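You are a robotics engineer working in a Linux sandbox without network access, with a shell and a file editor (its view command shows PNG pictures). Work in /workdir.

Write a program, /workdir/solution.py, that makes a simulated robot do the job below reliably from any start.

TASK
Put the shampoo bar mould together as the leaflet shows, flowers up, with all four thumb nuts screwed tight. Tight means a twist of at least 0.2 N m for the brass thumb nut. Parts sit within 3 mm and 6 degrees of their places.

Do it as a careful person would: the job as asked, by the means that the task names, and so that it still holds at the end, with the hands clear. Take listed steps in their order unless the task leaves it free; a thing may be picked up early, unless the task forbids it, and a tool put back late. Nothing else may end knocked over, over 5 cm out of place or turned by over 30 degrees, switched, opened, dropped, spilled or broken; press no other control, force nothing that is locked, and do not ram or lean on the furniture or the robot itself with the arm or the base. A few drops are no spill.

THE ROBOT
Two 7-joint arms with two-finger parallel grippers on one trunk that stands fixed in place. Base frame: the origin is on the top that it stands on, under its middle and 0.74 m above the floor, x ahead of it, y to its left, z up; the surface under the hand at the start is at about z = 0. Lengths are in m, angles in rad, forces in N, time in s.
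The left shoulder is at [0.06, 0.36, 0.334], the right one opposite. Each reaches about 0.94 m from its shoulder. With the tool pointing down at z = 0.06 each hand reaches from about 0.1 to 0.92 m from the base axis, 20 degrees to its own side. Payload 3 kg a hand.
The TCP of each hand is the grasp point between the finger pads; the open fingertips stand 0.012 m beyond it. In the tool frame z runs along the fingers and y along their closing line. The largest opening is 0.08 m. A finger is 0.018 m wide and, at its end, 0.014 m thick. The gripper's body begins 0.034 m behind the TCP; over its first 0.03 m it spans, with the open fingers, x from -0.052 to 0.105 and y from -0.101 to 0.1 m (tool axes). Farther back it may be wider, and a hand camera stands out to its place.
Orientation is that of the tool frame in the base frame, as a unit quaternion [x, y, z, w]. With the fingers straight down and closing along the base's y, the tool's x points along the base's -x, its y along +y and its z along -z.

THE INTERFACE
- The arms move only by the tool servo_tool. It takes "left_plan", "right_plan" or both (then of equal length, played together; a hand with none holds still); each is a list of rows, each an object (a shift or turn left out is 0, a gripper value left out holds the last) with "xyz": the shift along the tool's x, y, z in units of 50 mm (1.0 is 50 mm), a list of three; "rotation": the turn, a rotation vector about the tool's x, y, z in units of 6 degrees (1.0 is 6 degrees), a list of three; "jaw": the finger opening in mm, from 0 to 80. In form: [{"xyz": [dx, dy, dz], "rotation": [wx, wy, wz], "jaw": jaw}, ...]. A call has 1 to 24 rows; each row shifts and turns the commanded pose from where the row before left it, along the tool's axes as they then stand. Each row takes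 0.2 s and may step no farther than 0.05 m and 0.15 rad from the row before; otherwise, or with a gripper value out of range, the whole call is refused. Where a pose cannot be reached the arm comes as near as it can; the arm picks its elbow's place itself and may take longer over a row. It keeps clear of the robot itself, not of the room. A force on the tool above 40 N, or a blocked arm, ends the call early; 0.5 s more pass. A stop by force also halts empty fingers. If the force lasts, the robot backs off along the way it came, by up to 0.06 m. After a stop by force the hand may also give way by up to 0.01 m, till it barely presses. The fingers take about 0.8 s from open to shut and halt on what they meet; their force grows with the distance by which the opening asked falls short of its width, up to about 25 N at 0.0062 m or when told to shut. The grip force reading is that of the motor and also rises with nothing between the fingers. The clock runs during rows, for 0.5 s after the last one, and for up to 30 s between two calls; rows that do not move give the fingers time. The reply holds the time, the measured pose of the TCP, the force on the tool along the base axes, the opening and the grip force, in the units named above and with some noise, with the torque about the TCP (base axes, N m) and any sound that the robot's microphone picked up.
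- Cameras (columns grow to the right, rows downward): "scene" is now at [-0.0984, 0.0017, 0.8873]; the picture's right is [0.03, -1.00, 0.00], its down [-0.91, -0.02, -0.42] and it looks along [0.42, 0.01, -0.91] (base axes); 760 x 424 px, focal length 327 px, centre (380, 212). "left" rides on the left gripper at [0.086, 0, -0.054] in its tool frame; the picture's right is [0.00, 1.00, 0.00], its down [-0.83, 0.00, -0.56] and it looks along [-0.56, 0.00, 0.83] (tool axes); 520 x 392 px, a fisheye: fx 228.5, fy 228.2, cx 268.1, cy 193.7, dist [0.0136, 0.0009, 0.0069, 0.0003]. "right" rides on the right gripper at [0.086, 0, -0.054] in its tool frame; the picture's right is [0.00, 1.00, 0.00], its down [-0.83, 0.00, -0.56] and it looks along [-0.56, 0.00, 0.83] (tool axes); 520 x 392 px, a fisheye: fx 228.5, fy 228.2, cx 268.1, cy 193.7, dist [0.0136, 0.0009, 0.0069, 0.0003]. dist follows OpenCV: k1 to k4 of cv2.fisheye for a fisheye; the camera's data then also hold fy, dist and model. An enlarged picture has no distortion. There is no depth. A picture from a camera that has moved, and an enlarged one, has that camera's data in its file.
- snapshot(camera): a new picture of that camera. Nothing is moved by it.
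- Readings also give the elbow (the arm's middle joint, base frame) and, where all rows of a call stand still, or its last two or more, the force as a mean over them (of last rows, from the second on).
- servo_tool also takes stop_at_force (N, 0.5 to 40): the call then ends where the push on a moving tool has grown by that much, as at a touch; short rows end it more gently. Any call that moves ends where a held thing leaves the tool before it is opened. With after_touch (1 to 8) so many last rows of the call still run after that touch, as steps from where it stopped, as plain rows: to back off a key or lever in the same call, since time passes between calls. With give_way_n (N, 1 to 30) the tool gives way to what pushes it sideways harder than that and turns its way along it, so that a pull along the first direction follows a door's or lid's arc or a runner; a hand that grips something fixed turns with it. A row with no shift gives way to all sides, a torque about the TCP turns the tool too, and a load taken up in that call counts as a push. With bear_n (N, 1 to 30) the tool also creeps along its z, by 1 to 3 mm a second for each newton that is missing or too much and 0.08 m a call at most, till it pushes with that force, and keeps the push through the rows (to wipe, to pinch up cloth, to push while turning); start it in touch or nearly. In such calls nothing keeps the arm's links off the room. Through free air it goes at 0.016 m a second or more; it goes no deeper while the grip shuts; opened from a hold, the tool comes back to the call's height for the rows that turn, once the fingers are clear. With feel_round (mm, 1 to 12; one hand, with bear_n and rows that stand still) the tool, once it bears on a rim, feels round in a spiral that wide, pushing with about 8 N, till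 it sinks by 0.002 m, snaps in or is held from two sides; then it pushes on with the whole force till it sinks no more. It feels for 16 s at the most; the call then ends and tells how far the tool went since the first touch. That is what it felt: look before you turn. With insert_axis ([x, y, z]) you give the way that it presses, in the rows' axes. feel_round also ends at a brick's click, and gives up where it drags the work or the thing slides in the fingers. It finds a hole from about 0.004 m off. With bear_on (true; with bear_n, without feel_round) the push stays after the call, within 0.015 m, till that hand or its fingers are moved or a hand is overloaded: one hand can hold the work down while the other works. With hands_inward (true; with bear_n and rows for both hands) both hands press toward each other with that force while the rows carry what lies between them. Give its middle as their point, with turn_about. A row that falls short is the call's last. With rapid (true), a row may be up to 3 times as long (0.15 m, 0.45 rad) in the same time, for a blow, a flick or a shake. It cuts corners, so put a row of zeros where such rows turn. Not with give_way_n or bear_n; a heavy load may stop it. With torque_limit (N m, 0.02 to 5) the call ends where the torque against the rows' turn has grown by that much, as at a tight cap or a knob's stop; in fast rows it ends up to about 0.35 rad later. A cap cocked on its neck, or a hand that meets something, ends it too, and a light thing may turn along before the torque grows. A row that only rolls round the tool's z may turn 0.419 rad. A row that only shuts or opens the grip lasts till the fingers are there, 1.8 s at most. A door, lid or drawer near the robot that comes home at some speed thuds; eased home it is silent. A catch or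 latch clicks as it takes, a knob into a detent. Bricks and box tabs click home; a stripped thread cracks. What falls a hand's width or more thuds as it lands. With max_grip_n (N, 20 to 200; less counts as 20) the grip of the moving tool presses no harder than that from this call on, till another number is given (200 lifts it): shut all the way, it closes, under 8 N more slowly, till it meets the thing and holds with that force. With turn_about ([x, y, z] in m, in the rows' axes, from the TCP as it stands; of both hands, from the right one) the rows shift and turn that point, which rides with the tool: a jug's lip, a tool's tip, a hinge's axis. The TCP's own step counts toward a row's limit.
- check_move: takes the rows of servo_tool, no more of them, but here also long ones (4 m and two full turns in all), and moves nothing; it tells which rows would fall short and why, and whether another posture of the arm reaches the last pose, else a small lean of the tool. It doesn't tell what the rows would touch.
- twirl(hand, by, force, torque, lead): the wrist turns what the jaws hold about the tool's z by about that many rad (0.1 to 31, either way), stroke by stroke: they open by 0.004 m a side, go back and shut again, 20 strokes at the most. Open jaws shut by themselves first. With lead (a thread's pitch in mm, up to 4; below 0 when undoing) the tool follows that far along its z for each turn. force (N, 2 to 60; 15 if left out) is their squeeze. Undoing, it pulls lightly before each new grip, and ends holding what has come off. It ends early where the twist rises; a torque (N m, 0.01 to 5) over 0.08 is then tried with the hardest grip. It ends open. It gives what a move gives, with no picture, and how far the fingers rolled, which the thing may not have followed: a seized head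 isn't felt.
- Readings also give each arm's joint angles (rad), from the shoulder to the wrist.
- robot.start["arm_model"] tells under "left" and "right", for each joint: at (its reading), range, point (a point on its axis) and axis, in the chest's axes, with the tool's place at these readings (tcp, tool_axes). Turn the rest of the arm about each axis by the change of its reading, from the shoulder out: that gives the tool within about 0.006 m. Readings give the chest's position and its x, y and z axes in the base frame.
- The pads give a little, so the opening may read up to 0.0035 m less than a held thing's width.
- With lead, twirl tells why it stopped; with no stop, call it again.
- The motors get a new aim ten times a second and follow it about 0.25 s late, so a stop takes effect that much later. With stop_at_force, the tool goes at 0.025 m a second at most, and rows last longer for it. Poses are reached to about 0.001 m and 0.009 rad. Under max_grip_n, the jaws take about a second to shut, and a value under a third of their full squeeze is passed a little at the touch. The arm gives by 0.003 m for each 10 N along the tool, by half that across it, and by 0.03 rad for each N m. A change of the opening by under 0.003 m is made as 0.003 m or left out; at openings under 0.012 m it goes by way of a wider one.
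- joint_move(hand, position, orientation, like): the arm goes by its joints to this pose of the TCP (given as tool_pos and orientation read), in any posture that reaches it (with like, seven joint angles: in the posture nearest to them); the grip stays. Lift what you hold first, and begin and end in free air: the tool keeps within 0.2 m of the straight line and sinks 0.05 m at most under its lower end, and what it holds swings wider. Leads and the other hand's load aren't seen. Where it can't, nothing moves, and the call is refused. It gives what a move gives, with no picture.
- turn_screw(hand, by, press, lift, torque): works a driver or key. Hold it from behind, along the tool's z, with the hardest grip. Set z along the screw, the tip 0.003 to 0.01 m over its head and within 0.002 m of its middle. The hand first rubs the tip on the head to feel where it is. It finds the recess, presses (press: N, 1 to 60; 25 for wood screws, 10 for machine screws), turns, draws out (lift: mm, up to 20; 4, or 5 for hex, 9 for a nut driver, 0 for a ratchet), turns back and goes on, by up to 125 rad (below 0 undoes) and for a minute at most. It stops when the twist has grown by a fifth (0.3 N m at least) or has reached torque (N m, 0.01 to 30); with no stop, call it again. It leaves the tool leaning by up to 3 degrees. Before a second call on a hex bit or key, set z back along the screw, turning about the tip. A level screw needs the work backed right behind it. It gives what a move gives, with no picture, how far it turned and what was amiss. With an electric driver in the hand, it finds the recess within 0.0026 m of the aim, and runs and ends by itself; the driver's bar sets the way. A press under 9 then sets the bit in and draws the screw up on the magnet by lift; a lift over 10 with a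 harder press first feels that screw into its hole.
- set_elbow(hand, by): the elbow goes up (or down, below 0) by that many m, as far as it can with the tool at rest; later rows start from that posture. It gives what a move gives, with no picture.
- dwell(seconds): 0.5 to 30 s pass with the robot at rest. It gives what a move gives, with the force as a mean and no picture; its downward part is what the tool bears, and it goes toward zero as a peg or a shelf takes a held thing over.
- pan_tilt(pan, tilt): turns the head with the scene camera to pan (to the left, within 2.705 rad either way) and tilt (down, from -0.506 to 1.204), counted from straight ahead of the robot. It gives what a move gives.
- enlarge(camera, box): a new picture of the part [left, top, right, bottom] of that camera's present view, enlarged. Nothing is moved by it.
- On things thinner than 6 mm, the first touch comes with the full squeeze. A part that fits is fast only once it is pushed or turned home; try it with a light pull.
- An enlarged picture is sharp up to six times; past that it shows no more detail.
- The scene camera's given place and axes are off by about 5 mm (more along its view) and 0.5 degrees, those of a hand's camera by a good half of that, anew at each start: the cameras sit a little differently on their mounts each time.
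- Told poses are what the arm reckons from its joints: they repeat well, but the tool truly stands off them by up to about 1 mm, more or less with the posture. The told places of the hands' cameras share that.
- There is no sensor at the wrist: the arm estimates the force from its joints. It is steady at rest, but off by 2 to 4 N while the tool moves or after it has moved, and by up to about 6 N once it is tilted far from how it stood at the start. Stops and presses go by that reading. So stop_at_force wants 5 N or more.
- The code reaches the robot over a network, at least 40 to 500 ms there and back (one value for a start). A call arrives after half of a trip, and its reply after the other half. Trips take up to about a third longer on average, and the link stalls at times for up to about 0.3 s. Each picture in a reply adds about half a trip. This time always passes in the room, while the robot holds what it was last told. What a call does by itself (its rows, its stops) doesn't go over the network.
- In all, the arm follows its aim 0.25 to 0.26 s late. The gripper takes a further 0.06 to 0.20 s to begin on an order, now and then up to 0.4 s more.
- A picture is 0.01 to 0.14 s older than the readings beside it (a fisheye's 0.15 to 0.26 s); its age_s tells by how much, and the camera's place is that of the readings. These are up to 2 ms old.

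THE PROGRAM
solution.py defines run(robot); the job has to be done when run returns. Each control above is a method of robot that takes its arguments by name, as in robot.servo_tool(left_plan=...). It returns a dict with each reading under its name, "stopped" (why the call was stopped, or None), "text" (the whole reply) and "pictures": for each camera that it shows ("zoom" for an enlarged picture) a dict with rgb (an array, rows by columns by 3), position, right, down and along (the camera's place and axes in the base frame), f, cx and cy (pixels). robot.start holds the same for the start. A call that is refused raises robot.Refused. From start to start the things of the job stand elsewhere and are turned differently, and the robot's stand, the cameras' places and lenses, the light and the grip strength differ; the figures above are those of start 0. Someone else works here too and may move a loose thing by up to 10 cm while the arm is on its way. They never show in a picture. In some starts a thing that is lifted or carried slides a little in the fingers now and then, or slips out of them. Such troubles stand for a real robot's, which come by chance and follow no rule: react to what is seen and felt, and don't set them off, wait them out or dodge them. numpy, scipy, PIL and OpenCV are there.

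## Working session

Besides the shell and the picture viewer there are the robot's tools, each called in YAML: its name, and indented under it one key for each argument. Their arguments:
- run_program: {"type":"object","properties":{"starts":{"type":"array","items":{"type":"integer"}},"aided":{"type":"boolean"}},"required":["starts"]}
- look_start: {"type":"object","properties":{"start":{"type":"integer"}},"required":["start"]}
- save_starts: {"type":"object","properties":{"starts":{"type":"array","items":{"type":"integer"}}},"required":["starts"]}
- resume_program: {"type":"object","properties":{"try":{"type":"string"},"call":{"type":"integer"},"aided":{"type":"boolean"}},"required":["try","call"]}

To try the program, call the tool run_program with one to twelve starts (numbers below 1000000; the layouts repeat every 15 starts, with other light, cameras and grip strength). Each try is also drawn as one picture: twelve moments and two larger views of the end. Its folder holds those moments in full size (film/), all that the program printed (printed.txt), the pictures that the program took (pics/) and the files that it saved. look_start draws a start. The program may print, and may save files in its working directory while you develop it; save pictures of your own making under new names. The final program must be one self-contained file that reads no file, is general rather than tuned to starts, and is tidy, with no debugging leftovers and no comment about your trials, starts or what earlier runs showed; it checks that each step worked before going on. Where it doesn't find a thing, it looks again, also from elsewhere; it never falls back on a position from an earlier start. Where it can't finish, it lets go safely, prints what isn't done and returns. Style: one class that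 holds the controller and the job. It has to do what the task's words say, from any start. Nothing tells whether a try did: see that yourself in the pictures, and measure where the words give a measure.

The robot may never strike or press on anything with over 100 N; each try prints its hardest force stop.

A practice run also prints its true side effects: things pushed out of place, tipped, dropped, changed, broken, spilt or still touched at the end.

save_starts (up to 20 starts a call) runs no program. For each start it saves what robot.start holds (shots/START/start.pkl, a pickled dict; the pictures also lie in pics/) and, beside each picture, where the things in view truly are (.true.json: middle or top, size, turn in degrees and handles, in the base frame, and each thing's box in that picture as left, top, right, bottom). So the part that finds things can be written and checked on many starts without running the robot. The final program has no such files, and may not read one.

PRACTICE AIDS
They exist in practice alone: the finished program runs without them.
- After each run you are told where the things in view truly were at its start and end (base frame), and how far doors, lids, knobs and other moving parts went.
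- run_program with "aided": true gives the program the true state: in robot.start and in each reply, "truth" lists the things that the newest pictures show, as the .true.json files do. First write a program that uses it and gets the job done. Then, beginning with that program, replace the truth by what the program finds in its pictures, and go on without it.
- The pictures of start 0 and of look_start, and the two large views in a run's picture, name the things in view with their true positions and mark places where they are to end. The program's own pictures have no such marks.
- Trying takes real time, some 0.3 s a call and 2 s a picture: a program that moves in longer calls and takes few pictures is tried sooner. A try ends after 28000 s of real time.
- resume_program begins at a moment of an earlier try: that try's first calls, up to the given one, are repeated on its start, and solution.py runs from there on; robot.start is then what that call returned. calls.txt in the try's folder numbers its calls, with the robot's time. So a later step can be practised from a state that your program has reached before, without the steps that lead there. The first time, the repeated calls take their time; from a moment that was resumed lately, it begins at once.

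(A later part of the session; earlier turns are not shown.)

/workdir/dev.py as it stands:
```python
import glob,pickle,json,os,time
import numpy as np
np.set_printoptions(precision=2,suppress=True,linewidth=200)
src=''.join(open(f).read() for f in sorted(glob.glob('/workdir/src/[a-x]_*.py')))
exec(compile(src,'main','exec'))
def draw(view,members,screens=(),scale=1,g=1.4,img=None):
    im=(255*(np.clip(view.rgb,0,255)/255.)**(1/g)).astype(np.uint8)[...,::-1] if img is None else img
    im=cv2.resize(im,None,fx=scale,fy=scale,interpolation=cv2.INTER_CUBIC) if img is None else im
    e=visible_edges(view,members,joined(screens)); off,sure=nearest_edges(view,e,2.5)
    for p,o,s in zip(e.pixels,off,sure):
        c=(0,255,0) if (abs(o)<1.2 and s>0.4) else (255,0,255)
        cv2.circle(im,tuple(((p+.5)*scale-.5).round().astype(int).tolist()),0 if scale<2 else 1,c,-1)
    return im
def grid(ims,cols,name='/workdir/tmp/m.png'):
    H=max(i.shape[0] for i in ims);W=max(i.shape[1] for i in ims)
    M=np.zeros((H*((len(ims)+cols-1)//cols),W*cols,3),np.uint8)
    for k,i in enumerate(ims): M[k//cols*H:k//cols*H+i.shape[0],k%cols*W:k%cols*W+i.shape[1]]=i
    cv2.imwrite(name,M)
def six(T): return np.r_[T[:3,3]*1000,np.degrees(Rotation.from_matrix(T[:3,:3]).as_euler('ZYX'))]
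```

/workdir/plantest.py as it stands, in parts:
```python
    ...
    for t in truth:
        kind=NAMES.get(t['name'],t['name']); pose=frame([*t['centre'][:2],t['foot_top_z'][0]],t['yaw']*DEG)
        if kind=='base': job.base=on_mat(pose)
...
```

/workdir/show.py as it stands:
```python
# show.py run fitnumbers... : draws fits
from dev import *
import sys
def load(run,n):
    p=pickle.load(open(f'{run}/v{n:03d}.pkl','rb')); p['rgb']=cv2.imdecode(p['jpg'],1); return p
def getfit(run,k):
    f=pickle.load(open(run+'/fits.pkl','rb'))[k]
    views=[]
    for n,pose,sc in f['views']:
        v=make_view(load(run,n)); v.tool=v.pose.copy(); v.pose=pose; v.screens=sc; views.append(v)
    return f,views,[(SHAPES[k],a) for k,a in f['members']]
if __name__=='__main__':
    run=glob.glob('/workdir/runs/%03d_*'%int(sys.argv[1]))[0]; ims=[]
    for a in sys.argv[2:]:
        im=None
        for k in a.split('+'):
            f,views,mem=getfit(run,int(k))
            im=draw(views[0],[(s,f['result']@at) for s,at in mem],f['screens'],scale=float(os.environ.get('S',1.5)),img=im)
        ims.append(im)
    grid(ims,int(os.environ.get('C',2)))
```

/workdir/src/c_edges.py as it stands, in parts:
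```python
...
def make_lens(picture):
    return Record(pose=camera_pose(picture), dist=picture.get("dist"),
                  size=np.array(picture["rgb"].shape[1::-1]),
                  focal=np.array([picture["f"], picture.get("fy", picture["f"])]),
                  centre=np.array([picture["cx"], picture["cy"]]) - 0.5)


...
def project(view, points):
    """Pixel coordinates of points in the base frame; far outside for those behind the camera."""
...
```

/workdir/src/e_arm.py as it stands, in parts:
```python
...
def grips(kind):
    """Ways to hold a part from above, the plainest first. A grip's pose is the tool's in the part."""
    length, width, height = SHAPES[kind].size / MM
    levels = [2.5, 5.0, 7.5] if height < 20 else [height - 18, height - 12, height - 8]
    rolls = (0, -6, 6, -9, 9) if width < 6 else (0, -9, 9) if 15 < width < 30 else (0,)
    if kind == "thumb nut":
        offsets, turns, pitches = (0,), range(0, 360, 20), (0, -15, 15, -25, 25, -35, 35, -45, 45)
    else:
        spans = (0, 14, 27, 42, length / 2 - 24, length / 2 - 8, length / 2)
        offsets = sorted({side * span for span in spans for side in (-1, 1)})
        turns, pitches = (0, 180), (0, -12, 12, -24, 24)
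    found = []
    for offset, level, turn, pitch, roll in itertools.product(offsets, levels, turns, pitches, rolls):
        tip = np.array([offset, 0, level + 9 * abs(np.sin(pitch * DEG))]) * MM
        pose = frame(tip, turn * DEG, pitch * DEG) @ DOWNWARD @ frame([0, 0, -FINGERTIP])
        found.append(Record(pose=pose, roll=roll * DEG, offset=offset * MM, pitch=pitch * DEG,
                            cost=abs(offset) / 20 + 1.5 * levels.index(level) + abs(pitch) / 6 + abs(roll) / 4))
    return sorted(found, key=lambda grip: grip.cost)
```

```bash
cd /workdir && sed -i 's/offsets, turns, pitches = (0,), range(0, 360, 20),/offsets, turns, pitches = (0,), range(0, 360, 15),/' src/e_arm.py && sed -i "s/pose=frame(\[\*t\['centre'\]\[:2\],t\['foot_top_z'\]\[0\]\],t\['yaw'\]\*DEG)/pose=frame([*t['centre'][:2],t['foot_top_z'][0]],t['yaw']*DEG*('nut' not in kind))/" plantest.py && python plantest.py 113; sed -n 376,416p runs/013_start0/log.txt | cut -c1-520; grep -h -A1 "twirl" runs/013_start{9,13}/log.txt | cut -c1-420 | head -70
```

```text
113 missing ['thumb nut'] err 6.1 5.7s
113 ro14:5.0 l:11.4 l:2.0 l:1.7 l:1.7 l:0.4 lr-9:8.0 lo-27:2.6 lo-27:3.2 l:2.2 l:2.2 l:0.8 Tl10 l:3.1 Tl10 l:4.5 Tl10 NONE thumb nut[array([ 202.07, -377.  ])] Tl10 17.5s worst 2.6
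    fit#129 v[74] thumb nut [422.  155.2 104.8 -13.7   0.2  -0.2] d [-0.1 -0.   0.1 -0.   0.1  0. ] sup 0.71 n 62 truth-est [-1.  -0.2  1.2] yaw -0.3 tilt 0
  295 455.6s servo r [421.  154.8 117.5  66.3  -0.4   0. ] w 24.9 F [-1.4 -0.9 -0.7] T [0.1, -0.13, 0.06]  
  296 458.1s servo r [421.9 155.  106.9  66.3  -0.4   0. ] w 24.9 F [-0.2  0.4  1. ] T [0.06, -0.08, 0.14] {'stop_at_force': 5} STOP stopped in row 8 (right hand): the force on the tool changed by as much as was asked; the commanded pose now lies on the row's line, as far along as t
  297 521.2s twirl r [421.9 154.8 104.  -74.2  -0.    0.3] w 39.4 F [-0.1 -0.4  0.2] T [0.12, 0.01, 0.01] {'by': 31, 'force': 15, 'torque': 0.35, 'lead': 1} 
      | fingers rolled: 18.151 / strokes: 7
  299 582.6s twirl r [421.9 155.3 102.2 -75.    0.1  -0.5] w 38.5 F [0.9 0.  0.4] T [0.14, 0.09, 0.05] {'by': 31, 'force': 15, 'torque': 0.35, 'lead': 1} 
      | fingers rolled: 15.708 / strokes: 6
  301 637.7s twirl r [422.3 154.3 100.6  94.9   0.1   0.3] w 38.3 F [-0.3 -1.9 -0.1] T [0.3, 0.02, 0.03] {'by': 31, 'force': 15, 'torque': 0.35, 'lead': 1} STOP the twist at the wrist rose to the torque asked for
      | fingers rolled: 7.261 / strokes: 6 / stopped: the twist at the wrist rose to the torque asked for
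  303 639.1s servo r [422.3 154.3 100.6  94.9   0.1   0.3] w 38.3 F [-0.3 -2.   0.1] T [0.31, 0.02, 0.03]  
  304 640.7s servo r [422.2 153.9 161.2  94.9   0.1   0.3] w 38.3 F [-0.5 -0.1 -0.3] T [0.1, 0.04, 0.02]  
    fit#130 v[78] base [307.  105.    8.3 166.   -0.1   0.1] d [ 0.2 -0.2  0.1 -0.1  0.1 -0.2] sup 0.79 n 1114 truth-est [ 0.  -1.  34.9] yaw 0.0 tilt 0
FILL thumb nut filled 12 real 1542 s
TAKE thumb nut [ 121. -136.    0.   20.    0.    0.] left grip [  0.    0.   14.5 -80.    0.    0. ] roll 0 cost 5.0 open 40/40 drop 0.0
  306 643.6s servo r [422.4 154.  209.7  94.9   0.1   0.3] w 38.3 F [-1.3  0.5 -0.1] T [0.1, -0.16, -0.08]  
  307 646.9s joint r [ 420.9 -409.6  593.8   -9.9    0.     0. ] w 38.3 F [ 0.8  0.  -0.2] T [0.12, 0.1, 0.09]  
  308 650.3s joint l [ 120.6 -135.7  209.1  -60.1    0.2    0. ] w 33.7 F [1.5 0.6 0.1] T [0.01, 0.03, 0.08]  
  309 652.1s servo l [ 121.1 -135.8   74.5  -60.1    0.2    0. ] w 47.5 F [-0.4 -0.2 -0.3] T [0.1, -0.04, 0.08]  
    fit#131 v[79] thumb nut [ 121.5 -135.7   -0.2   20.     0.1    0.1] d [ 0.5  0.3 -0.2  0.   0.1  0. ] sup 0.58 n 67 truth-est [-0.5 -0.3  0.2] yaw -0.0 tilt 0
  311 654.1s servo l [ 121.4 -135.6   39.3  -60.1    0.2    0. ] w 39.6 F [ 1.7  0.5 -0.1] T [0.01, 0.11, 0.1]  
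  312 655.9s servo l [ 121.3 -136.4   14.1  -60.     0.3   -0. ] w 39.6 F [ 0.7 -0.3  0.2] T [0.05, 0.06, 0.16] {'stop_at_force': 8} 
  313 657.2s servo l [ 121.5 -135.3   14.4  -60.1    0.1   -0.1] w 24.9 F [1.4 0.2 0.3] T [0.01, 0.04, 0.14]  
  314 658.8s servo l [ 121.  -136.1   29.3  -60.1    0.1   -0.1] w 24.9 F [ 0.   0.1 -3.1] T [0.08, -0.04, 0.02] {'stop_at_force': 15} 
  315 660.0s servo l [ 121.3 -135.5   74.7  -60.     0.3   -0. ] w 24.9 F [ 0.4  0.  -2.8] T [0.06, -0.01, -0.04]  
  316 661.6s servo l [ 121.  -135.5  209.9  -60.1    0.2    0. ] w 24.9 F [ 0.  -0.5 -2.4] T [0.21, -0.11, 0.12]  
  317 664.2s joint l [386.2   7.4 209.8 -93.6   0.1  -0.2] w 24.9 F [ 0.9  0.8 -1.6] T [-0.16, 0.09, -0.01]  
    fit#132 v[80] base [307.5 104.9   8.  166.3   0.2   0.1] d [ 0.5 -0.1 -0.2 -0.1 -0.1  0.3] sup 0.79 n 859 truth-est [-0.4 -0.9 35.3] yaw -0.3 tilt 0
    fit#133 v[80] thumb nut [385.8   6.3 195.2 -13.7   0.3   0.2] d [-1.1 -0.3  0.1 -0.   0.3 -0. ] sup 0.68 n 63 truth-est [0.2 0.7 0.8] yaw -0.3 tilt 0
  319 666.6s servo l [386.6   8.5 119.8 -93.8  -0.4   0.3] w 24.9 F [ 0.9  0.9 -0.4] T [-0.12, 0.13, 0.02]  
    fit#134 v[81] base [307.7 104.9   8.1 166.3   0.2   0.1] d [ 0.2 -0.  -0.1 -0.1 -0.2 -0.1] sup 0.78 n 638 truth-est [-0.7 -0.9 35.1] yaw -0.3 tilt 0
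    fit#135 v[81] thumb nut [386.3   7.4 105.3 -13.7  -0.3   0. ] d [ 0.  -0.  -0.  -0.   0.1  0. ] sup 0.67 n 63 truth-est [-0.3  0.6  0.7] yaw -0.3 tilt 1
  321 668.1s servo l [386.4   8.6 117.5 -93.6  -0.4   0.3] w 24.9 F [ 1.3  1.  -0.2] T [-0.16, 0.11, -0.01]  
  322 670.1s servo l [386.9   8.  110.1 -93.6  -0.4   0.3] w 24.9 F [1.3 0.5 0.3] T [0.04, 0.15, 0.03] {'stop_at_force': 5} STOP stopped in row 6 (left hand): the force on the tool changed by as much as was asked; the commanded pose now lies on the row's line, as far along as th
  323 733.4s twirl l [385.8   6.8 107.   86.    0.7   0.5] w 39.4 F [-0.1 -0.2 -1.8] T [0.11, 0.01, 0.33] {'by': 31, 'force': 15, 'torque': 0.35, 'lead': 1} 
      | fingers rolled: 18.85 / strokes: 7
  325 803.8s twirl l [384.2   5.8 104.4 140.3   0.1   0.9] w 38.3 F [-0.6  1.1 -1.6] T [-0.18, 0.0, -0.01] {'by': 31, 'force': 15, 'torque': 0.35, 'lead': 1} STOP it turns too hard, or the strokes slip, at about 0.26 N m
      | fingers rolled: 14.416 / strokes: 7 / stopped: it turns too hard, or the strokes slip, at about 0.26 N m
  327 805.2s servo l [384.2   5.8 104.4 140.3   0.1   0.9] w 38.3 F [-0.4  1.2 -1.5] T [-0.18, -0.01, -0.01]  
  328 806.7s servo l [384.6   6.4 164.1 140.4   0.1   0.9] w 38.3 F [ 0.6  0.7 -1.5] T [-0.14, 0.1, 0.02]  
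    fit#136 v[84] base [305.8 105.9   7.9 165.5   0.1   0. ] d [-1.9  1.  -0.3 -0.1 -0.1 -0.8] sup 0.73 n 688 truth-est [ 0.2 -1.9 35.4] yaw 0.5 tilt 0
FILL thumb nut filled 13 real 1026 s
  360 592.1s twirl r [218.   36.9 105.  -29.4  -0.2   0.6] w 38.4 F [ 0.5 -0.2 -1.9] T [-0.06, 0.01, 0.1] {'by': 31, 'force': 15, 'torque': 0.35, 'lead': 1} 
      | fingers rolled: 17.977 / strokes: 7
  362 653.0s twirl r [217.3  37.4 102.3 -30.   -0.4   0.1] w 38.4 F [-3.  -0.4 -2.3] T [0.0, -0.33, 0.09] {'by': 31, 'force': 15, 'torque': 0.35, 'lead': 1} 
      | fingers rolled: 15.708 / strokes: 6
  364 718.0s twirl r [217.7  37.  100.7 -30.   -0.2   0.1] w 38.4 F [-0.2  0.  -2.8] T [-0.01, -0.01, 0.02] {'by': 31, 'force': 15, 'torque': 0.35, 'lead': 1} 
      | fingers rolled: 15.708 / strokes: 6
  366 757.1s twirl r [217.9  37.  100.7  38.5   0.2   0.1] w 40.3 F [-1.5 -1.1  0. ] T [0.03, -0.14, -0.01] {'by': 31, 'force': 15, 'torque': 0.35, 'lead': 1} STOP the twist at the wrist rose to the torque asked for
      | fingers rolled: 4.398 / strokes: 4 / stopped: the twist at the wrist rose to the torque asked for
--
  406 877.2s twirl r [215.4 189.6 112.4 -39.6   0.7   0.5] w 38.4 F [-0.8 -0.8 -2.6] T [0.01, -0.08, 0.04] {'by': 31, 'force': 15, 'torque': 0.35, 'lead': 1} 
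      | fingers rolled: 18.151 / strokes: 7
  408 940.1s twirl r [214.6 189.1 112.9 -40.5   0.4   0.5] w 38.4 F [-0.9 -0.8 -3.3] T [-0.01, -0.03, 0.09] {'by': 31, 'force': 15, 'torque': 0.35, 'lead': 1} 
      | fingers rolled: 15.708 / strokes: 6
  410 1001.9s twirl r [215.1 187.9 114.5 -41.5   1.    0.6] w 38.4 F [-0.4 -0.3 -2.7] T [-0.01, -0.04, 0.11] {'by': 31, 'force': 15, 'torque': 0.35, 'lead': 1} 
      | fingers rolled: 15.708 / strokes: 6
  412 1063.1s twirl r [214.7 188.3 115.7 -42.1   1.1   1.2] w 38.4 F [-0.1 -3.1 -0.8] T [0.27, -0.07, -0.01] {'by': 31, 'force': 15, 'torque': 0.35, 'lead': 1} 
      | fingers rolled: 15.708 / strokes: 6
  414 1124.9s twirl r [215.6 188.2 117.6 -43.1   1.    1.7] w 38.1 F [-1.8 -0.6 -0.7] T [-0.1, -0.26, -0.05] {'by': 31, 'force': 15, 'torque': 0.35, 'lead': 1} 
      | fingers rolled: 15.708 / strokes: 6
  416 1187.0s twirl r [215.9 188.7 118.2 -43.5   0.8   1.4] w 38.1 F [ 0.6 -0.5 -0.3] T [0.04, 0.06, -0.04] {'by': 31, 'force': 15, 'torque': 0.35, 'lead': 1} 
      | fingers rolled: 15.708 / strokes: 6
--
  438 1282.4s twirl l [417.4  39.1 102.4  90.6  -0.2  -0.5] w 38.4 F [-0.1 -0.2 -0.5] T [0.09, 0.0, 0.05] {'by': 31, 'force': 15, 'torque': 0.35, 'lead': 1} 
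      | fingers rolled: 18.675 / strokes: 7
  440 1343.8s twirl l [416.8  38.8 100.8  90.    0.2  -0.8] w 38.4 F [ 0.8 -0.2  0.4] T [0.13, 0.1, -0.06] {'by': 31, 'force': 15, 'torque': 0.35, 'lead': 1} 
      | fingers rolled: 15.708 / strokes: 6
  442 1392.8s twirl l [ 415.    38.2  101.1 -158.4    0.9    0.1] w 38.4 F [ 0.8 -1.7  0.7] T [0.25, 0.11, -0.17] {'by': 31, 'force': 15, 'torque': 0.35, 'lead': 1} STOP it turns too hard, or the strokes slip, at about 0.31 N m
      | fingers rolled: 6.789 / strokes: 5 / stopped: it turns too hard, or the strokes slip, at about 0.31 N m
--
  481 1511.6s twirl l [414.8 191.2 111.2 149.8   0.2   1. ] w 38.4 F [-0.6 -0.3  1.9] T [0.25, -0.11, -0.16] {'by': 31, 'force': 15, 'torque': 0.35, 'lead': 1} 
      | fingers rolled: 17.977 / strokes: 7
  483 1572.7s twirl l [415.7 191.2 111.4 149.3   0.1   1.4] w 38.4 F [ 0.2 -0.7  0.2] T [0.17, -0.02, -0.16] {'by': 31, 'force': 15, 'torque': 0.35, 'lead': 1} 
      | fingers rolled: 15.708 / strokes: 6
  485 1634.1s twirl l [415.7 190.6 110.6 149.1  -0.1   1.3] w 38.4 F [ 0.4 -1.3 -0.4] T [0.23, 0.08, -0.08] {'by': 31, 'force': 15, 'torque': 0.35, 'lead': 1} 
      | fingers rolled: 15.708 / strokes: 6
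  487 1695.6s twirl l [415.4 190.  109.8 149.    0.2   1.5] w 38.4 F [-0.1 -1.7  0.2] T [0.25, 0.09, -0.06] {'by': 31, 'force': 15, 'torque': 0.35, 'lead': 1} 
      | fingers rolled: 15.708 / strokes: 6
  489 1756.6s twirl l [415.6 190.2 108.8 148.6   0.    1.4] w 38.4 F [-1.2 -1.1  0.5] T [0.14, -0.11, 0.0] {'by': 31, 'force': 15, 'torque': 0.35, 'lead': 1} 
      | fingers rolled: 15.708 / strokes: 6
  491 1818.2s twirl l [415.6 191.  108.8 147.6   0.    1.7] w 38.4 F [ 0.9 -1.4  1.1] T [0.21, 0.22, -0.05] {'by': 31, 'force': 15, 'torque': 0.35, 'lead': 1} 
      | fingers rolled: 15.708 / strokes: 6
--
  278 452.8s twirl r [190.9  96.1 110.4 -57.2   0.4   1. ] w 38.0 F [-0.9  1.  -0.9] T [-0.17, -0.33, 0.1] {'by': 31, 'force': 15, 'torque': 0.35, 'lead': 1} 
      | fingers rolled: 17.802 / strokes: 7
  280 517.3s twirl r [190.9  95.4 107.6 -57.4   0.1   0.2] w 38.0 F [-0.4 -0.3 -0.8] T [0.01, -0.07, -0.02] {'by': 31, 'force': 15, 'torque': 0.35, 'lead': 1} 
      | fingers rolled: 15.708 / strokes: 6
  282 578.9s twirl r [191.2  94.6 106.3 -20.7  -0.4   0.2] w 38.0 F [ 0.3  0.2 -0.4] T [-0.01, -0.13, 0.08] {'by': 31, 'force': 15, 'torque': 0.35, 'lead': 1} STOP the twist at the wrist rose to the torque asked for
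      | fingers rolled: 11.868 / strokes: 6 / stopped: the twist at the wrist rose to the torque asked for
--
  334 720.2s twirl r [257.3 231.7 104.6 143.5  -0.6   0.1] w 38.3 F [-1.4 -1.2 -0.7] T [0.12, -0.19, 0.03] {'by': 31, 'force': 15, 'torque': 0.35, 'lead': 1} 
      | fingers rolled: 10.996 / strokes: 8
  336 785.4s twirl r [256.9 231.9 101.  -36.5   0.4   0.9] w 38.6 F [-0.5 -0.6  0.2] T [-0.01, -0.13, 0.06] {'by': 31, 'force': 15, 'torque': 0.35, 'lead': 1} 
      | fingers rolled: 18.85 / strokes: 7
  REFUSED twirl was refused: the controller broke the call off; the robot may have moved
MISHAP twirl was refused: the controller broke the call off; the robot may have moved [('brass thumb nut', [0.191, 0.095, 0.093], 127.0, 0), ('brass thumb nut', [0.257, 0.232, 0.095], 72.0, 0), ('brass thumb nut', [0.242, -0.226, 0.015], 79.0, 0), ('brass thumb nut', [0.096, -0.159, 0.007], 34.0, 0)]
FILL thumb nut filled 12 real 1598 s
```

```bash
cd /workdir && grep -n "" runs/013_start9/log.txt | sed -n '/^[0-9]*:  39[6-9] /,/^[0-9]*:  412 /p' | cut -c1-330; grep -n "" runs/013_start9/log.txt | sed -n '/^[0-9]*:  47[5-9] /,/^[0-9]*:  483 /p' | cut -c1-330; python - <<'E'
import pickle,glob
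for f in sorted(glob.glob('/workdir/runs/013_start9/v*.pkl'))[-36:]:
    p=pickle.load(open(f,'rb'))
    print(f[-8:],[(t['centre'],t['yaw'],t['tilt']) for t in p['truth'] if 'nut' in t['name'] and t['centre'][2]>0.05])
E
```

```text
496:  396 802.8s servo r [228.8 -58.3  22.   99.9   0.5   0.2] w 24.8 F [-0.5 -2.4  0. ] T [0.14, -0.11, 0.14]  
497:  397 804.0s servo r [228.5 -58.7  37.3  99.9   0.6   0.2] w 24.8 F [-0.7 -2.7 -2.5] T [0.21, -0.08, -0.07] {'stop_at_force': 15} 
498:  398 805.1s servo r [228.4 -58.6  82.3  99.9   0.4   0.1] w 24.8 F [ 0.5  0.6 -3.3] T [-0.09, 0.07, 0.01]  
499:  399 806.4s servo r [229.1 -58.5 209.4  99.8   0.4   0.1] w 24.8 F [-1.2  0.2 -1.9] T [0.02, -0.1, -0.05]  
500:  400 808.5s joint r [215.7 189.4 209.9 100.8  -0.1  -0.1] w 24.8 F [ 0.1 -1.3 -3.3] T [0.11, -0.02, 0.05]  
501:    fit#154 v[95] base [316.1 114.9   7.2   0.9   0.1  -0.1] d [-1.   0.2 -1.  -0.1  0.1 -0. ] sup 0.72 n 823 truth-est [-0.2  0.1 36. ] yaw 0.1 tilt 0
502:    fit#155 v[95] thumb nut [216.  189.4 195.2   0.8   0.    0.5] d [ 0.1 -0.3  0.2  0.  -0.4 -0. ] sup 0.73 n 62 truth-est [-0.  -0.3  0.8] yaw -1.8 tilt 1
503:  402 810.7s servo r [215.  189.8 119.2 100.8   0.3   0.4] w 24.8 F [-3.2  0.5 -1.7] T [-0.09, -0.37, 0.16]  
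504:    fit#156 v[96] base [316.1 115.    8.3   0.8   0.1   0. ] d [-0.1  0.   0.1  0.   0.1 -0. ] sup 0.70 n 678 truth-est [-0.1  0.  34.9] yaw 0.2 tilt 0
505:    fit#157 v[96] thumb nut [215.4 189.4 104.5   0.8   0.2  -0.4] d [ 0.2 -0.1 -0.   0.   0.5 -0. ] sup 0.78 n 62 truth-est [-0.4 -0.5  0.5] yaw -1.8 tilt 0
506:  404 812.1s servo r [215.1 189.6 117.5 100.8  -0.2   0.5] w 24.8 F [-3.5  1.  -0.9] T [-0.12, -0.43, 0.14]  
507:  405 814.0s servo r [215.2 189.9 110.5 100.8  -0.2   0.5] w 24.5 F [-2.6  1.7  0.4] T [-0.16, -0.21, 0.1] {'stop_at_force': 5} STOP stopped in row 6 (right hand): the force on the tool changed by as much as was asked; the commanded pose now lies on the row's line, as far along as t
508:  406 877.2s twirl r [215.4 189.6 112.4 -39.6   0.7   0.5] w 38.4 F [-0.8 -0.8 -2.6] T [0.01, -0.08, 0.04] {'by': 31, 'force': 15, 'torque': 0.35, 'lead': 1} 
509:      | fingers rolled: 18.151 / strokes: 7
510:  408 940.1s twirl r [214.6 189.1 112.9 -40.5   0.4   0.5] w 38.4 F [-0.9 -0.8 -3.3] T [-0.01, -0.03, 0.09] {'by': 31, 'force': 15, 'torque': 0.35, 'lead': 1} 
511:      | fingers rolled: 15.708 / strokes: 6
512:  410 1001.9s twirl r [215.1 187.9 114.5 -41.5   1.    0.6] w 38.4 F [-0.4 -0.3 -2.7] T [-0.01, -0.04, 0.11] {'by': 31, 'force': 15, 'torque': 0.35, 'lead': 1} 
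513:      | fingers rolled: 15.708 / strokes: 6
514:  412 1063.1s twirl r [214.7 188.3 115.7 -42.1   1.1   1.2] w 38.4 F [-0.1 -3.1 -0.8] T [0.27, -0.07, -0.01] {'by': 31, 'force': 15, 'torque': 0.35, 'lead': 1} 
585:  475 1443.7s joint l [414.1 191.7 210.2 -79.7   0.2   0.1] w 24.8 F [-0.7 -3.8  0. ] T [0.46, -0.08, -0.06]  
586:    fit#168 v[114] base [315.7 114.1   8.    0.4   0.   -0.1] d [ 0.6 -0.8 -0.2 -0.1  0.   0. ] sup 0.77 n 853 truth-est [-0.7 -0.1 35.3] yaw -0.4 tilt 0
587:    fit#169 v[114] thumb nut [414.3 190.6 195.3   0.3   0.1   0.8] d [-1.1  0.   0.4  0.   0.6  0. ] sup 0.71 n 64 truth-est [-0.3  1.5  0.7] yaw -0.3 tilt 0
588:  477 1445.9s servo l [415.  192.4 119.5 -79.8  -0.7   0.1] w 24.8 F [ 0.5 -1.2  0.5] T [0.24, -0.01, 0.04]  
589:    fit#170 v[115] base [315.4 113.6   8.1   0.2   0.1  -0. ] d [-0.3 -0.5 -0.1 -0.   0.1 -0.2] sup 0.73 n 820 truth-est [-0.4  0.4 35.2] yaw -0.2 tilt 0
590:    fit#171 v[115] thumb nut [415.  192.3 105.3   0.2   0.2   0.5] d [ 1.2 -0.  -0.7  0.   0.7 -0. ] sup 0.81 n 63 truth-est [-0.  -0.3 -0.3] yaw -0.2 tilt 1
591:  479 1447.4s servo l [415.8 190.9 115.8 -79.8  -1.2   0.1] w 24.8 F [-0.2 -0.9  1.8] T [0.27, -0.01, 0.02]  
592:  480 1449.1s servo l [415.  190.8 110.8 -79.8  -1.2   0.1] w 24.8 F [-0.2 -0.4  1.7] T [0.29, 0.04, -0.1] {'stop_at_force': 5} STOP stopped in row 5 (left hand): the force on the tool changed by as much as was asked; the commanded pose now lies on the row's line, as far along as th
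593:  481 1511.6s twirl l [414.8 191.2 111.2 149.8   0.2   1. ] w 38.4 F [-0.6 -0.3  1.9] T [0.25, -0.11, -0.16] {'by': 31, 'force': 15, 'torque': 0.35, 'lead': 1} 
594:      | fingers rolled: 17.977 / strokes: 7
595:  483 1572.7s twirl l [415.7 191.2 111.4 149.3   0.1   1.4] w 38.4 F [ 0.2 -0.7  0.2] T [0.17, -0.02, -0.16] {'by': 31, 'force': 15, 'torque': 0.35, 'lead': 1} 
v087.pkl [([0.218, 0.037, 0.097], -137.0, 0)]
v088.pkl [([0.218, 0.037, 0.094], 42.0, 0)]
v089.pkl [([0.218, 0.037, 0.093], -121.0, 0)]
v090.pkl [([0.218, 0.037, 0.093], -128.0, 0)]
v091.pkl [([0.218, 0.037, 0.093], -128.0, 0)]
v092.pkl [([0.218, 0.037, 0.093], -128.0, 0)]
v093.pkl [([0.218, 0.037, 0.093], -128.0, 0), ([0.23, -0.059, 0.057], -2.0, 2)]
v094.pkl [([0.218, 0.037, 0.093], -128.0, 0)]
v095.pkl [([0.218, 0.037, 0.093], -128.0, 0), ([0.216, 0.189, 0.203], -1.0, 1)]
v096.pkl [([0.218, 0.037, 0.093], -128.0, 0), ([0.215, 0.189, 0.112], -1.0, 0)]
v097.pkl [([0.218, 0.037, 0.093], -127.0, 0), ([0.216, 0.188, 0.103], 31.0, 4)]
v098.pkl [([0.218, 0.037, 0.093], -127.0, 0), ([0.216, 0.188, 0.103], -149.0, 4)]
v099.pkl [([0.218, 0.037, 0.093], -127.0, 0), ([0.215, 0.188, 0.103], 30.0, 4)]
v100.pkl [([0.218, 0.037, 0.093], -127.0, 0), ([0.215, 0.188, 0.103], -151.0, 4)]
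v101.pkl [([0.218, 0.037, 0.093], -127.0, 0), ([0.216, 0.188, 0.103], 29.0, 4)]
v102.pkl [([0.218, 0.037, 0.093], -127.0, 0), ([0.216, 0.189, 0.103], -152.0, 4)]
v103.pkl [([0.218, 0.037, 0.093], -127.0, 0), ([0.216, 0.189, 0.103], -152.0, 4)]
v104.pkl [([0.218, 0.037, 0.093], -127.0, 0), ([0.216, 0.189, 0.103], -152.0, 4)]
v105.pkl [([0.218, 0.037, 0.093], -127.0, 0), ([0.216, 0.189, 0.103], -152.0, 4), ([0.416, 0.041, 0.203], 1.0, 0)]
v106.pkl [([0.218, 0.037, 0.093], -127.0, 0), ([0.216, 0.189, 0.103], -152.0, 4), ([0.418, 0.042, 0.113], 1.0, 0)]
v107.pkl [([0.217, 0.037, 0.093], -127.0, 0), ([0.216, 0.189, 0.103], -152.0, 4), ([0.417, 0.04, 0.097], 19.0, 0)]
v108.pkl [([0.216, 0.038, 0.093], -127.0, 0), ([0.215, 0.189, 0.103], -152.0, 4), ([0.416, 0.039, 0.094], -162.0, 0)]
v109.pkl [([0.216, 0.038, 0.093], -127.0, 0), ([0.215, 0.189, 0.103], -152.0, 4), ([0.416, 0.039, 0.093], -157.0, 0)]
v110.pkl [([0.216, 0.038, 0.093], -127.0, 0), ([0.215, 0.189, 0.103], -152.0, 4), ([0.416, 0.039, 0.093], -157.0, 0)]
v111.pkl [([0.216, 0.038, 0.093], -127.0, 0), ([0.215, 0.189, 0.103], -152.0, 4), ([0.416, 0.039, 0.093], -157.0, 0)]
v112.pkl [([0.216, 0.038, 0.093], -127.0, 0), ([0.215, 0.189, 0.103], -152.0, 4), ([0.23, -0.061, 0.056], -180.0, 0), ([0.416, 0.039, 0.093], -157.0, 0)]
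v113.pkl [([0.216, 0.038, 0.093], -127.0, 0), ([0.215, 0.189, 0.103], -152.0, 4), ([0.416, 0.039, 0.093], -157.0, 0)]
v114.pkl [([0.216, 0.038, 0.093], -127.0, 0), ([0.215, 0.189, 0.103], -152.0, 4), ([0.414, 0.192, 0.203], 0.0, 0), ([0.416, 0.039, 0.093], -157.0, 0)]
v115.pkl [([0.216, 0.038, 0.093], -127.0, 0), ([0.215, 0.189, 0.103], -152.0, 4), ([0.415, 0.192, 0.112], 0.0, 1), ([0.416, 0.039, 0.093], -157.0, 0)]
v116.pkl [([0.216, 0.038, 0.093], -127.0, 0), ([0.215, 0.189, 0.103], -152.0, 4), ([0.414, 0.19, 0.102], 42.0, 3), ([0.416, 0.039, 0.093], -157.0, 0)]
v117.pkl [([0.216, 0.038, 0.093], -127.0, 0), ([0.215, 0.189, 0.103], -152.0, 4), ([0.415, 0.19, 0.102], -139.0, 3), ([0.416, 0.039, 0.093], -157.0, 0)]
v118.pkl [([0.216, 0.038, 0.093], -127.0, 0), ([0.215, 0.189, 0.103], -152.0, 4), ([0.415, 0.19, 0.102], 40.0, 3), ([0.416, 0.039, 0.093], -157.0, 0)]
v119.pkl [([0.216, 0.038, 0.093], -127.0, 0), ([0.215, 0.189, 0.103], -152.0, 4), ([0.415, 0.19, 0.102], -139.0, 3), ([0.416, 0.038, 0.093], -157.0, 0)]
v120.pkl [([0.216, 0.038, 0.093], -127.0, 0), ([0.215, 0.189, 0.103], -152.0, 4), ([0.415, 0.19, 0.102], 40.0, 3), ([0.416, 0.038, 0.093], -157.0, 0)]
v121.pkl [([0.216, 0.038, 0.093], -127.0, 0), ([0.215, 0.189, 0.103], -152.0, 4), ([0.415, 0.19, 0.102], -141.0, 3), ([0.416, 0.038, 0.093], -157.0, 0)]
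v122.pkl [([0.216, 0.038, 0.093], -127.0, 0), ([0.215, 0.189, 0.103], -152.0, 4), ([0.415, 0.19, 0.102], -141.0, 3), ([0.416, 0.038, 0.093], -157.0, 0)]
```

```bash
cd /workdir && cat > t23.py <<'E'
from show import *
ims=[]
for n,c in [(96,(.215,.189,.105)),(97,(.216,.188,.1)),(98,(.216,.188,.1)),(102,(.216,.188,.1)),(104,(.216,.188,.1)),(115,(.415,.19,.105)),(116,(.415,.19,.1)),(117,(.415,.19,.1)),(87,(.218,.037,.097)),(107,(.417,.04,.097)),(92,(.218,.037,.097)),(106,(.418,.042,.105))]:
    p=load('runs/013_start9',n); v=make_lens(p); px=project(v,np.array([c]))[0].astype(int)
    im=np.pad(p['rgb'],((60,60),(60,60),(0,0)))[px[1]+10:px[1]+110,px[0]+10:px[0]+110]
    ims.append(cv2.resize((255*(im/255.)**.7).astype(np.uint8)[...,::-1],None,fx=4,fy=4,interpolation=cv2.INTER_CUBIC))
grid(ims,4)
E
python t23.py
```

```text
Traceback (most recent call last):
  File "/workdir/t23.py", line 6, in <module>
    ims.append(cv2.resize((255*(im/255.)**.7).astype(np.uint8)[...,::-1],None,fx=4,fy=4,interpolation=cv2.INTER_CUBIC))
               ~~~~~~~~~~^^^^^^^^^^^^^^^^^^^^^^^^^^^^^^^^^^^^^^^^^^^^^^^^^^^^^^^^^^^^^^^^^^^^^^^^^^^^^^^^^^^^^^^^^^^^^
cv2.error: OpenCV(4.12.0) /io/opencv/modules/imgproc/src/resize.cpp:4208: error: (-215:Assertion failed) !ssize.empty() in function 'resize'
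```

View /workdir/tmp/m.png

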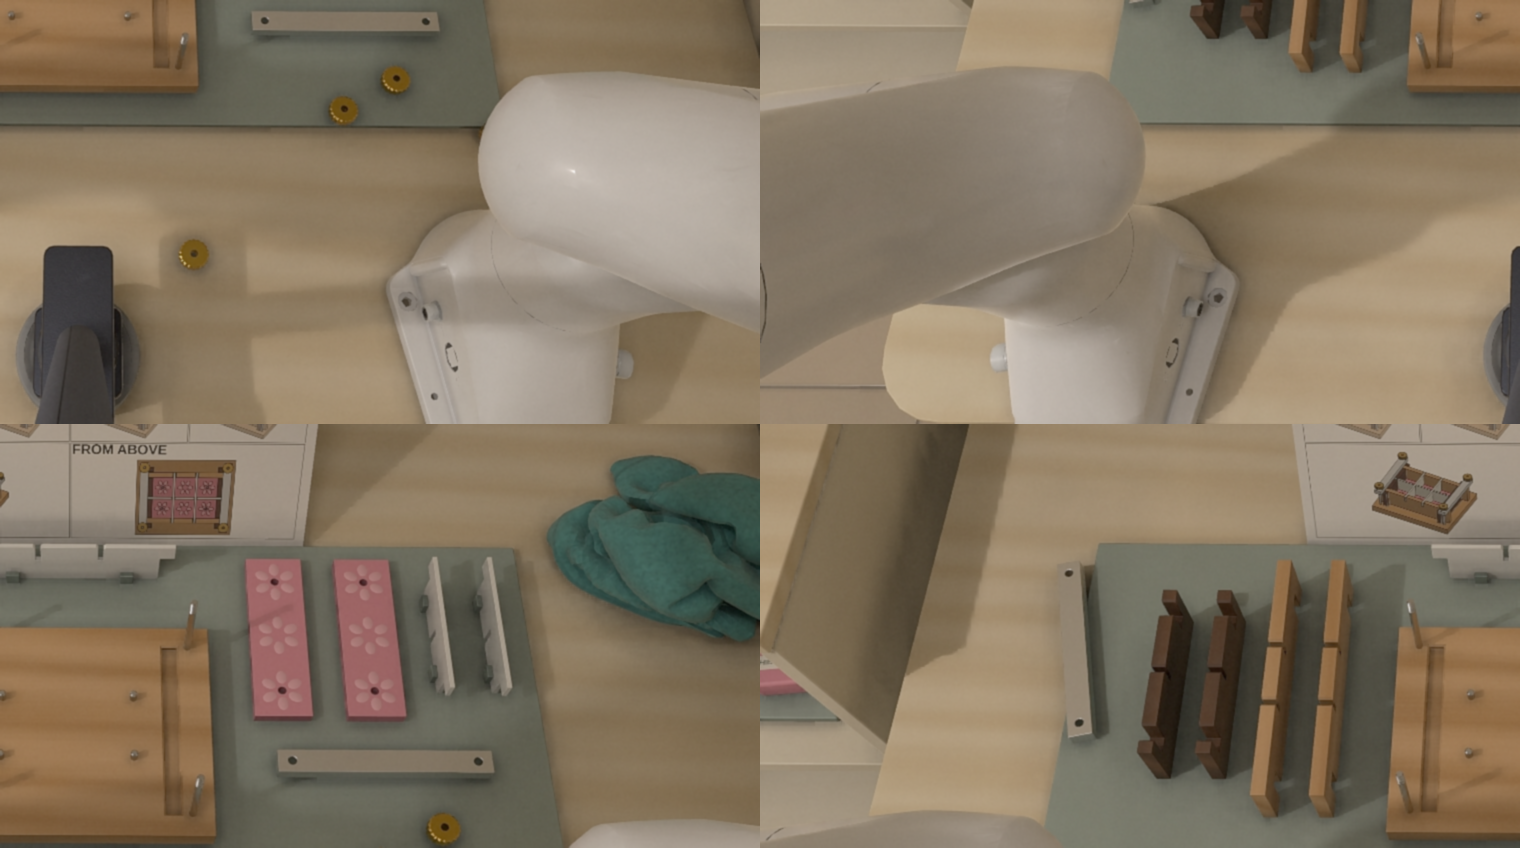

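```bash
cd /workdir && sed -i 's/(104,(.216,.188,.1))/(103,(.216,.188,.1))/; s/(92,(.218,.037,.097))/(90,(.218,.037,.097))/' t23.py && python t23.py
```

```text
(no output)
```

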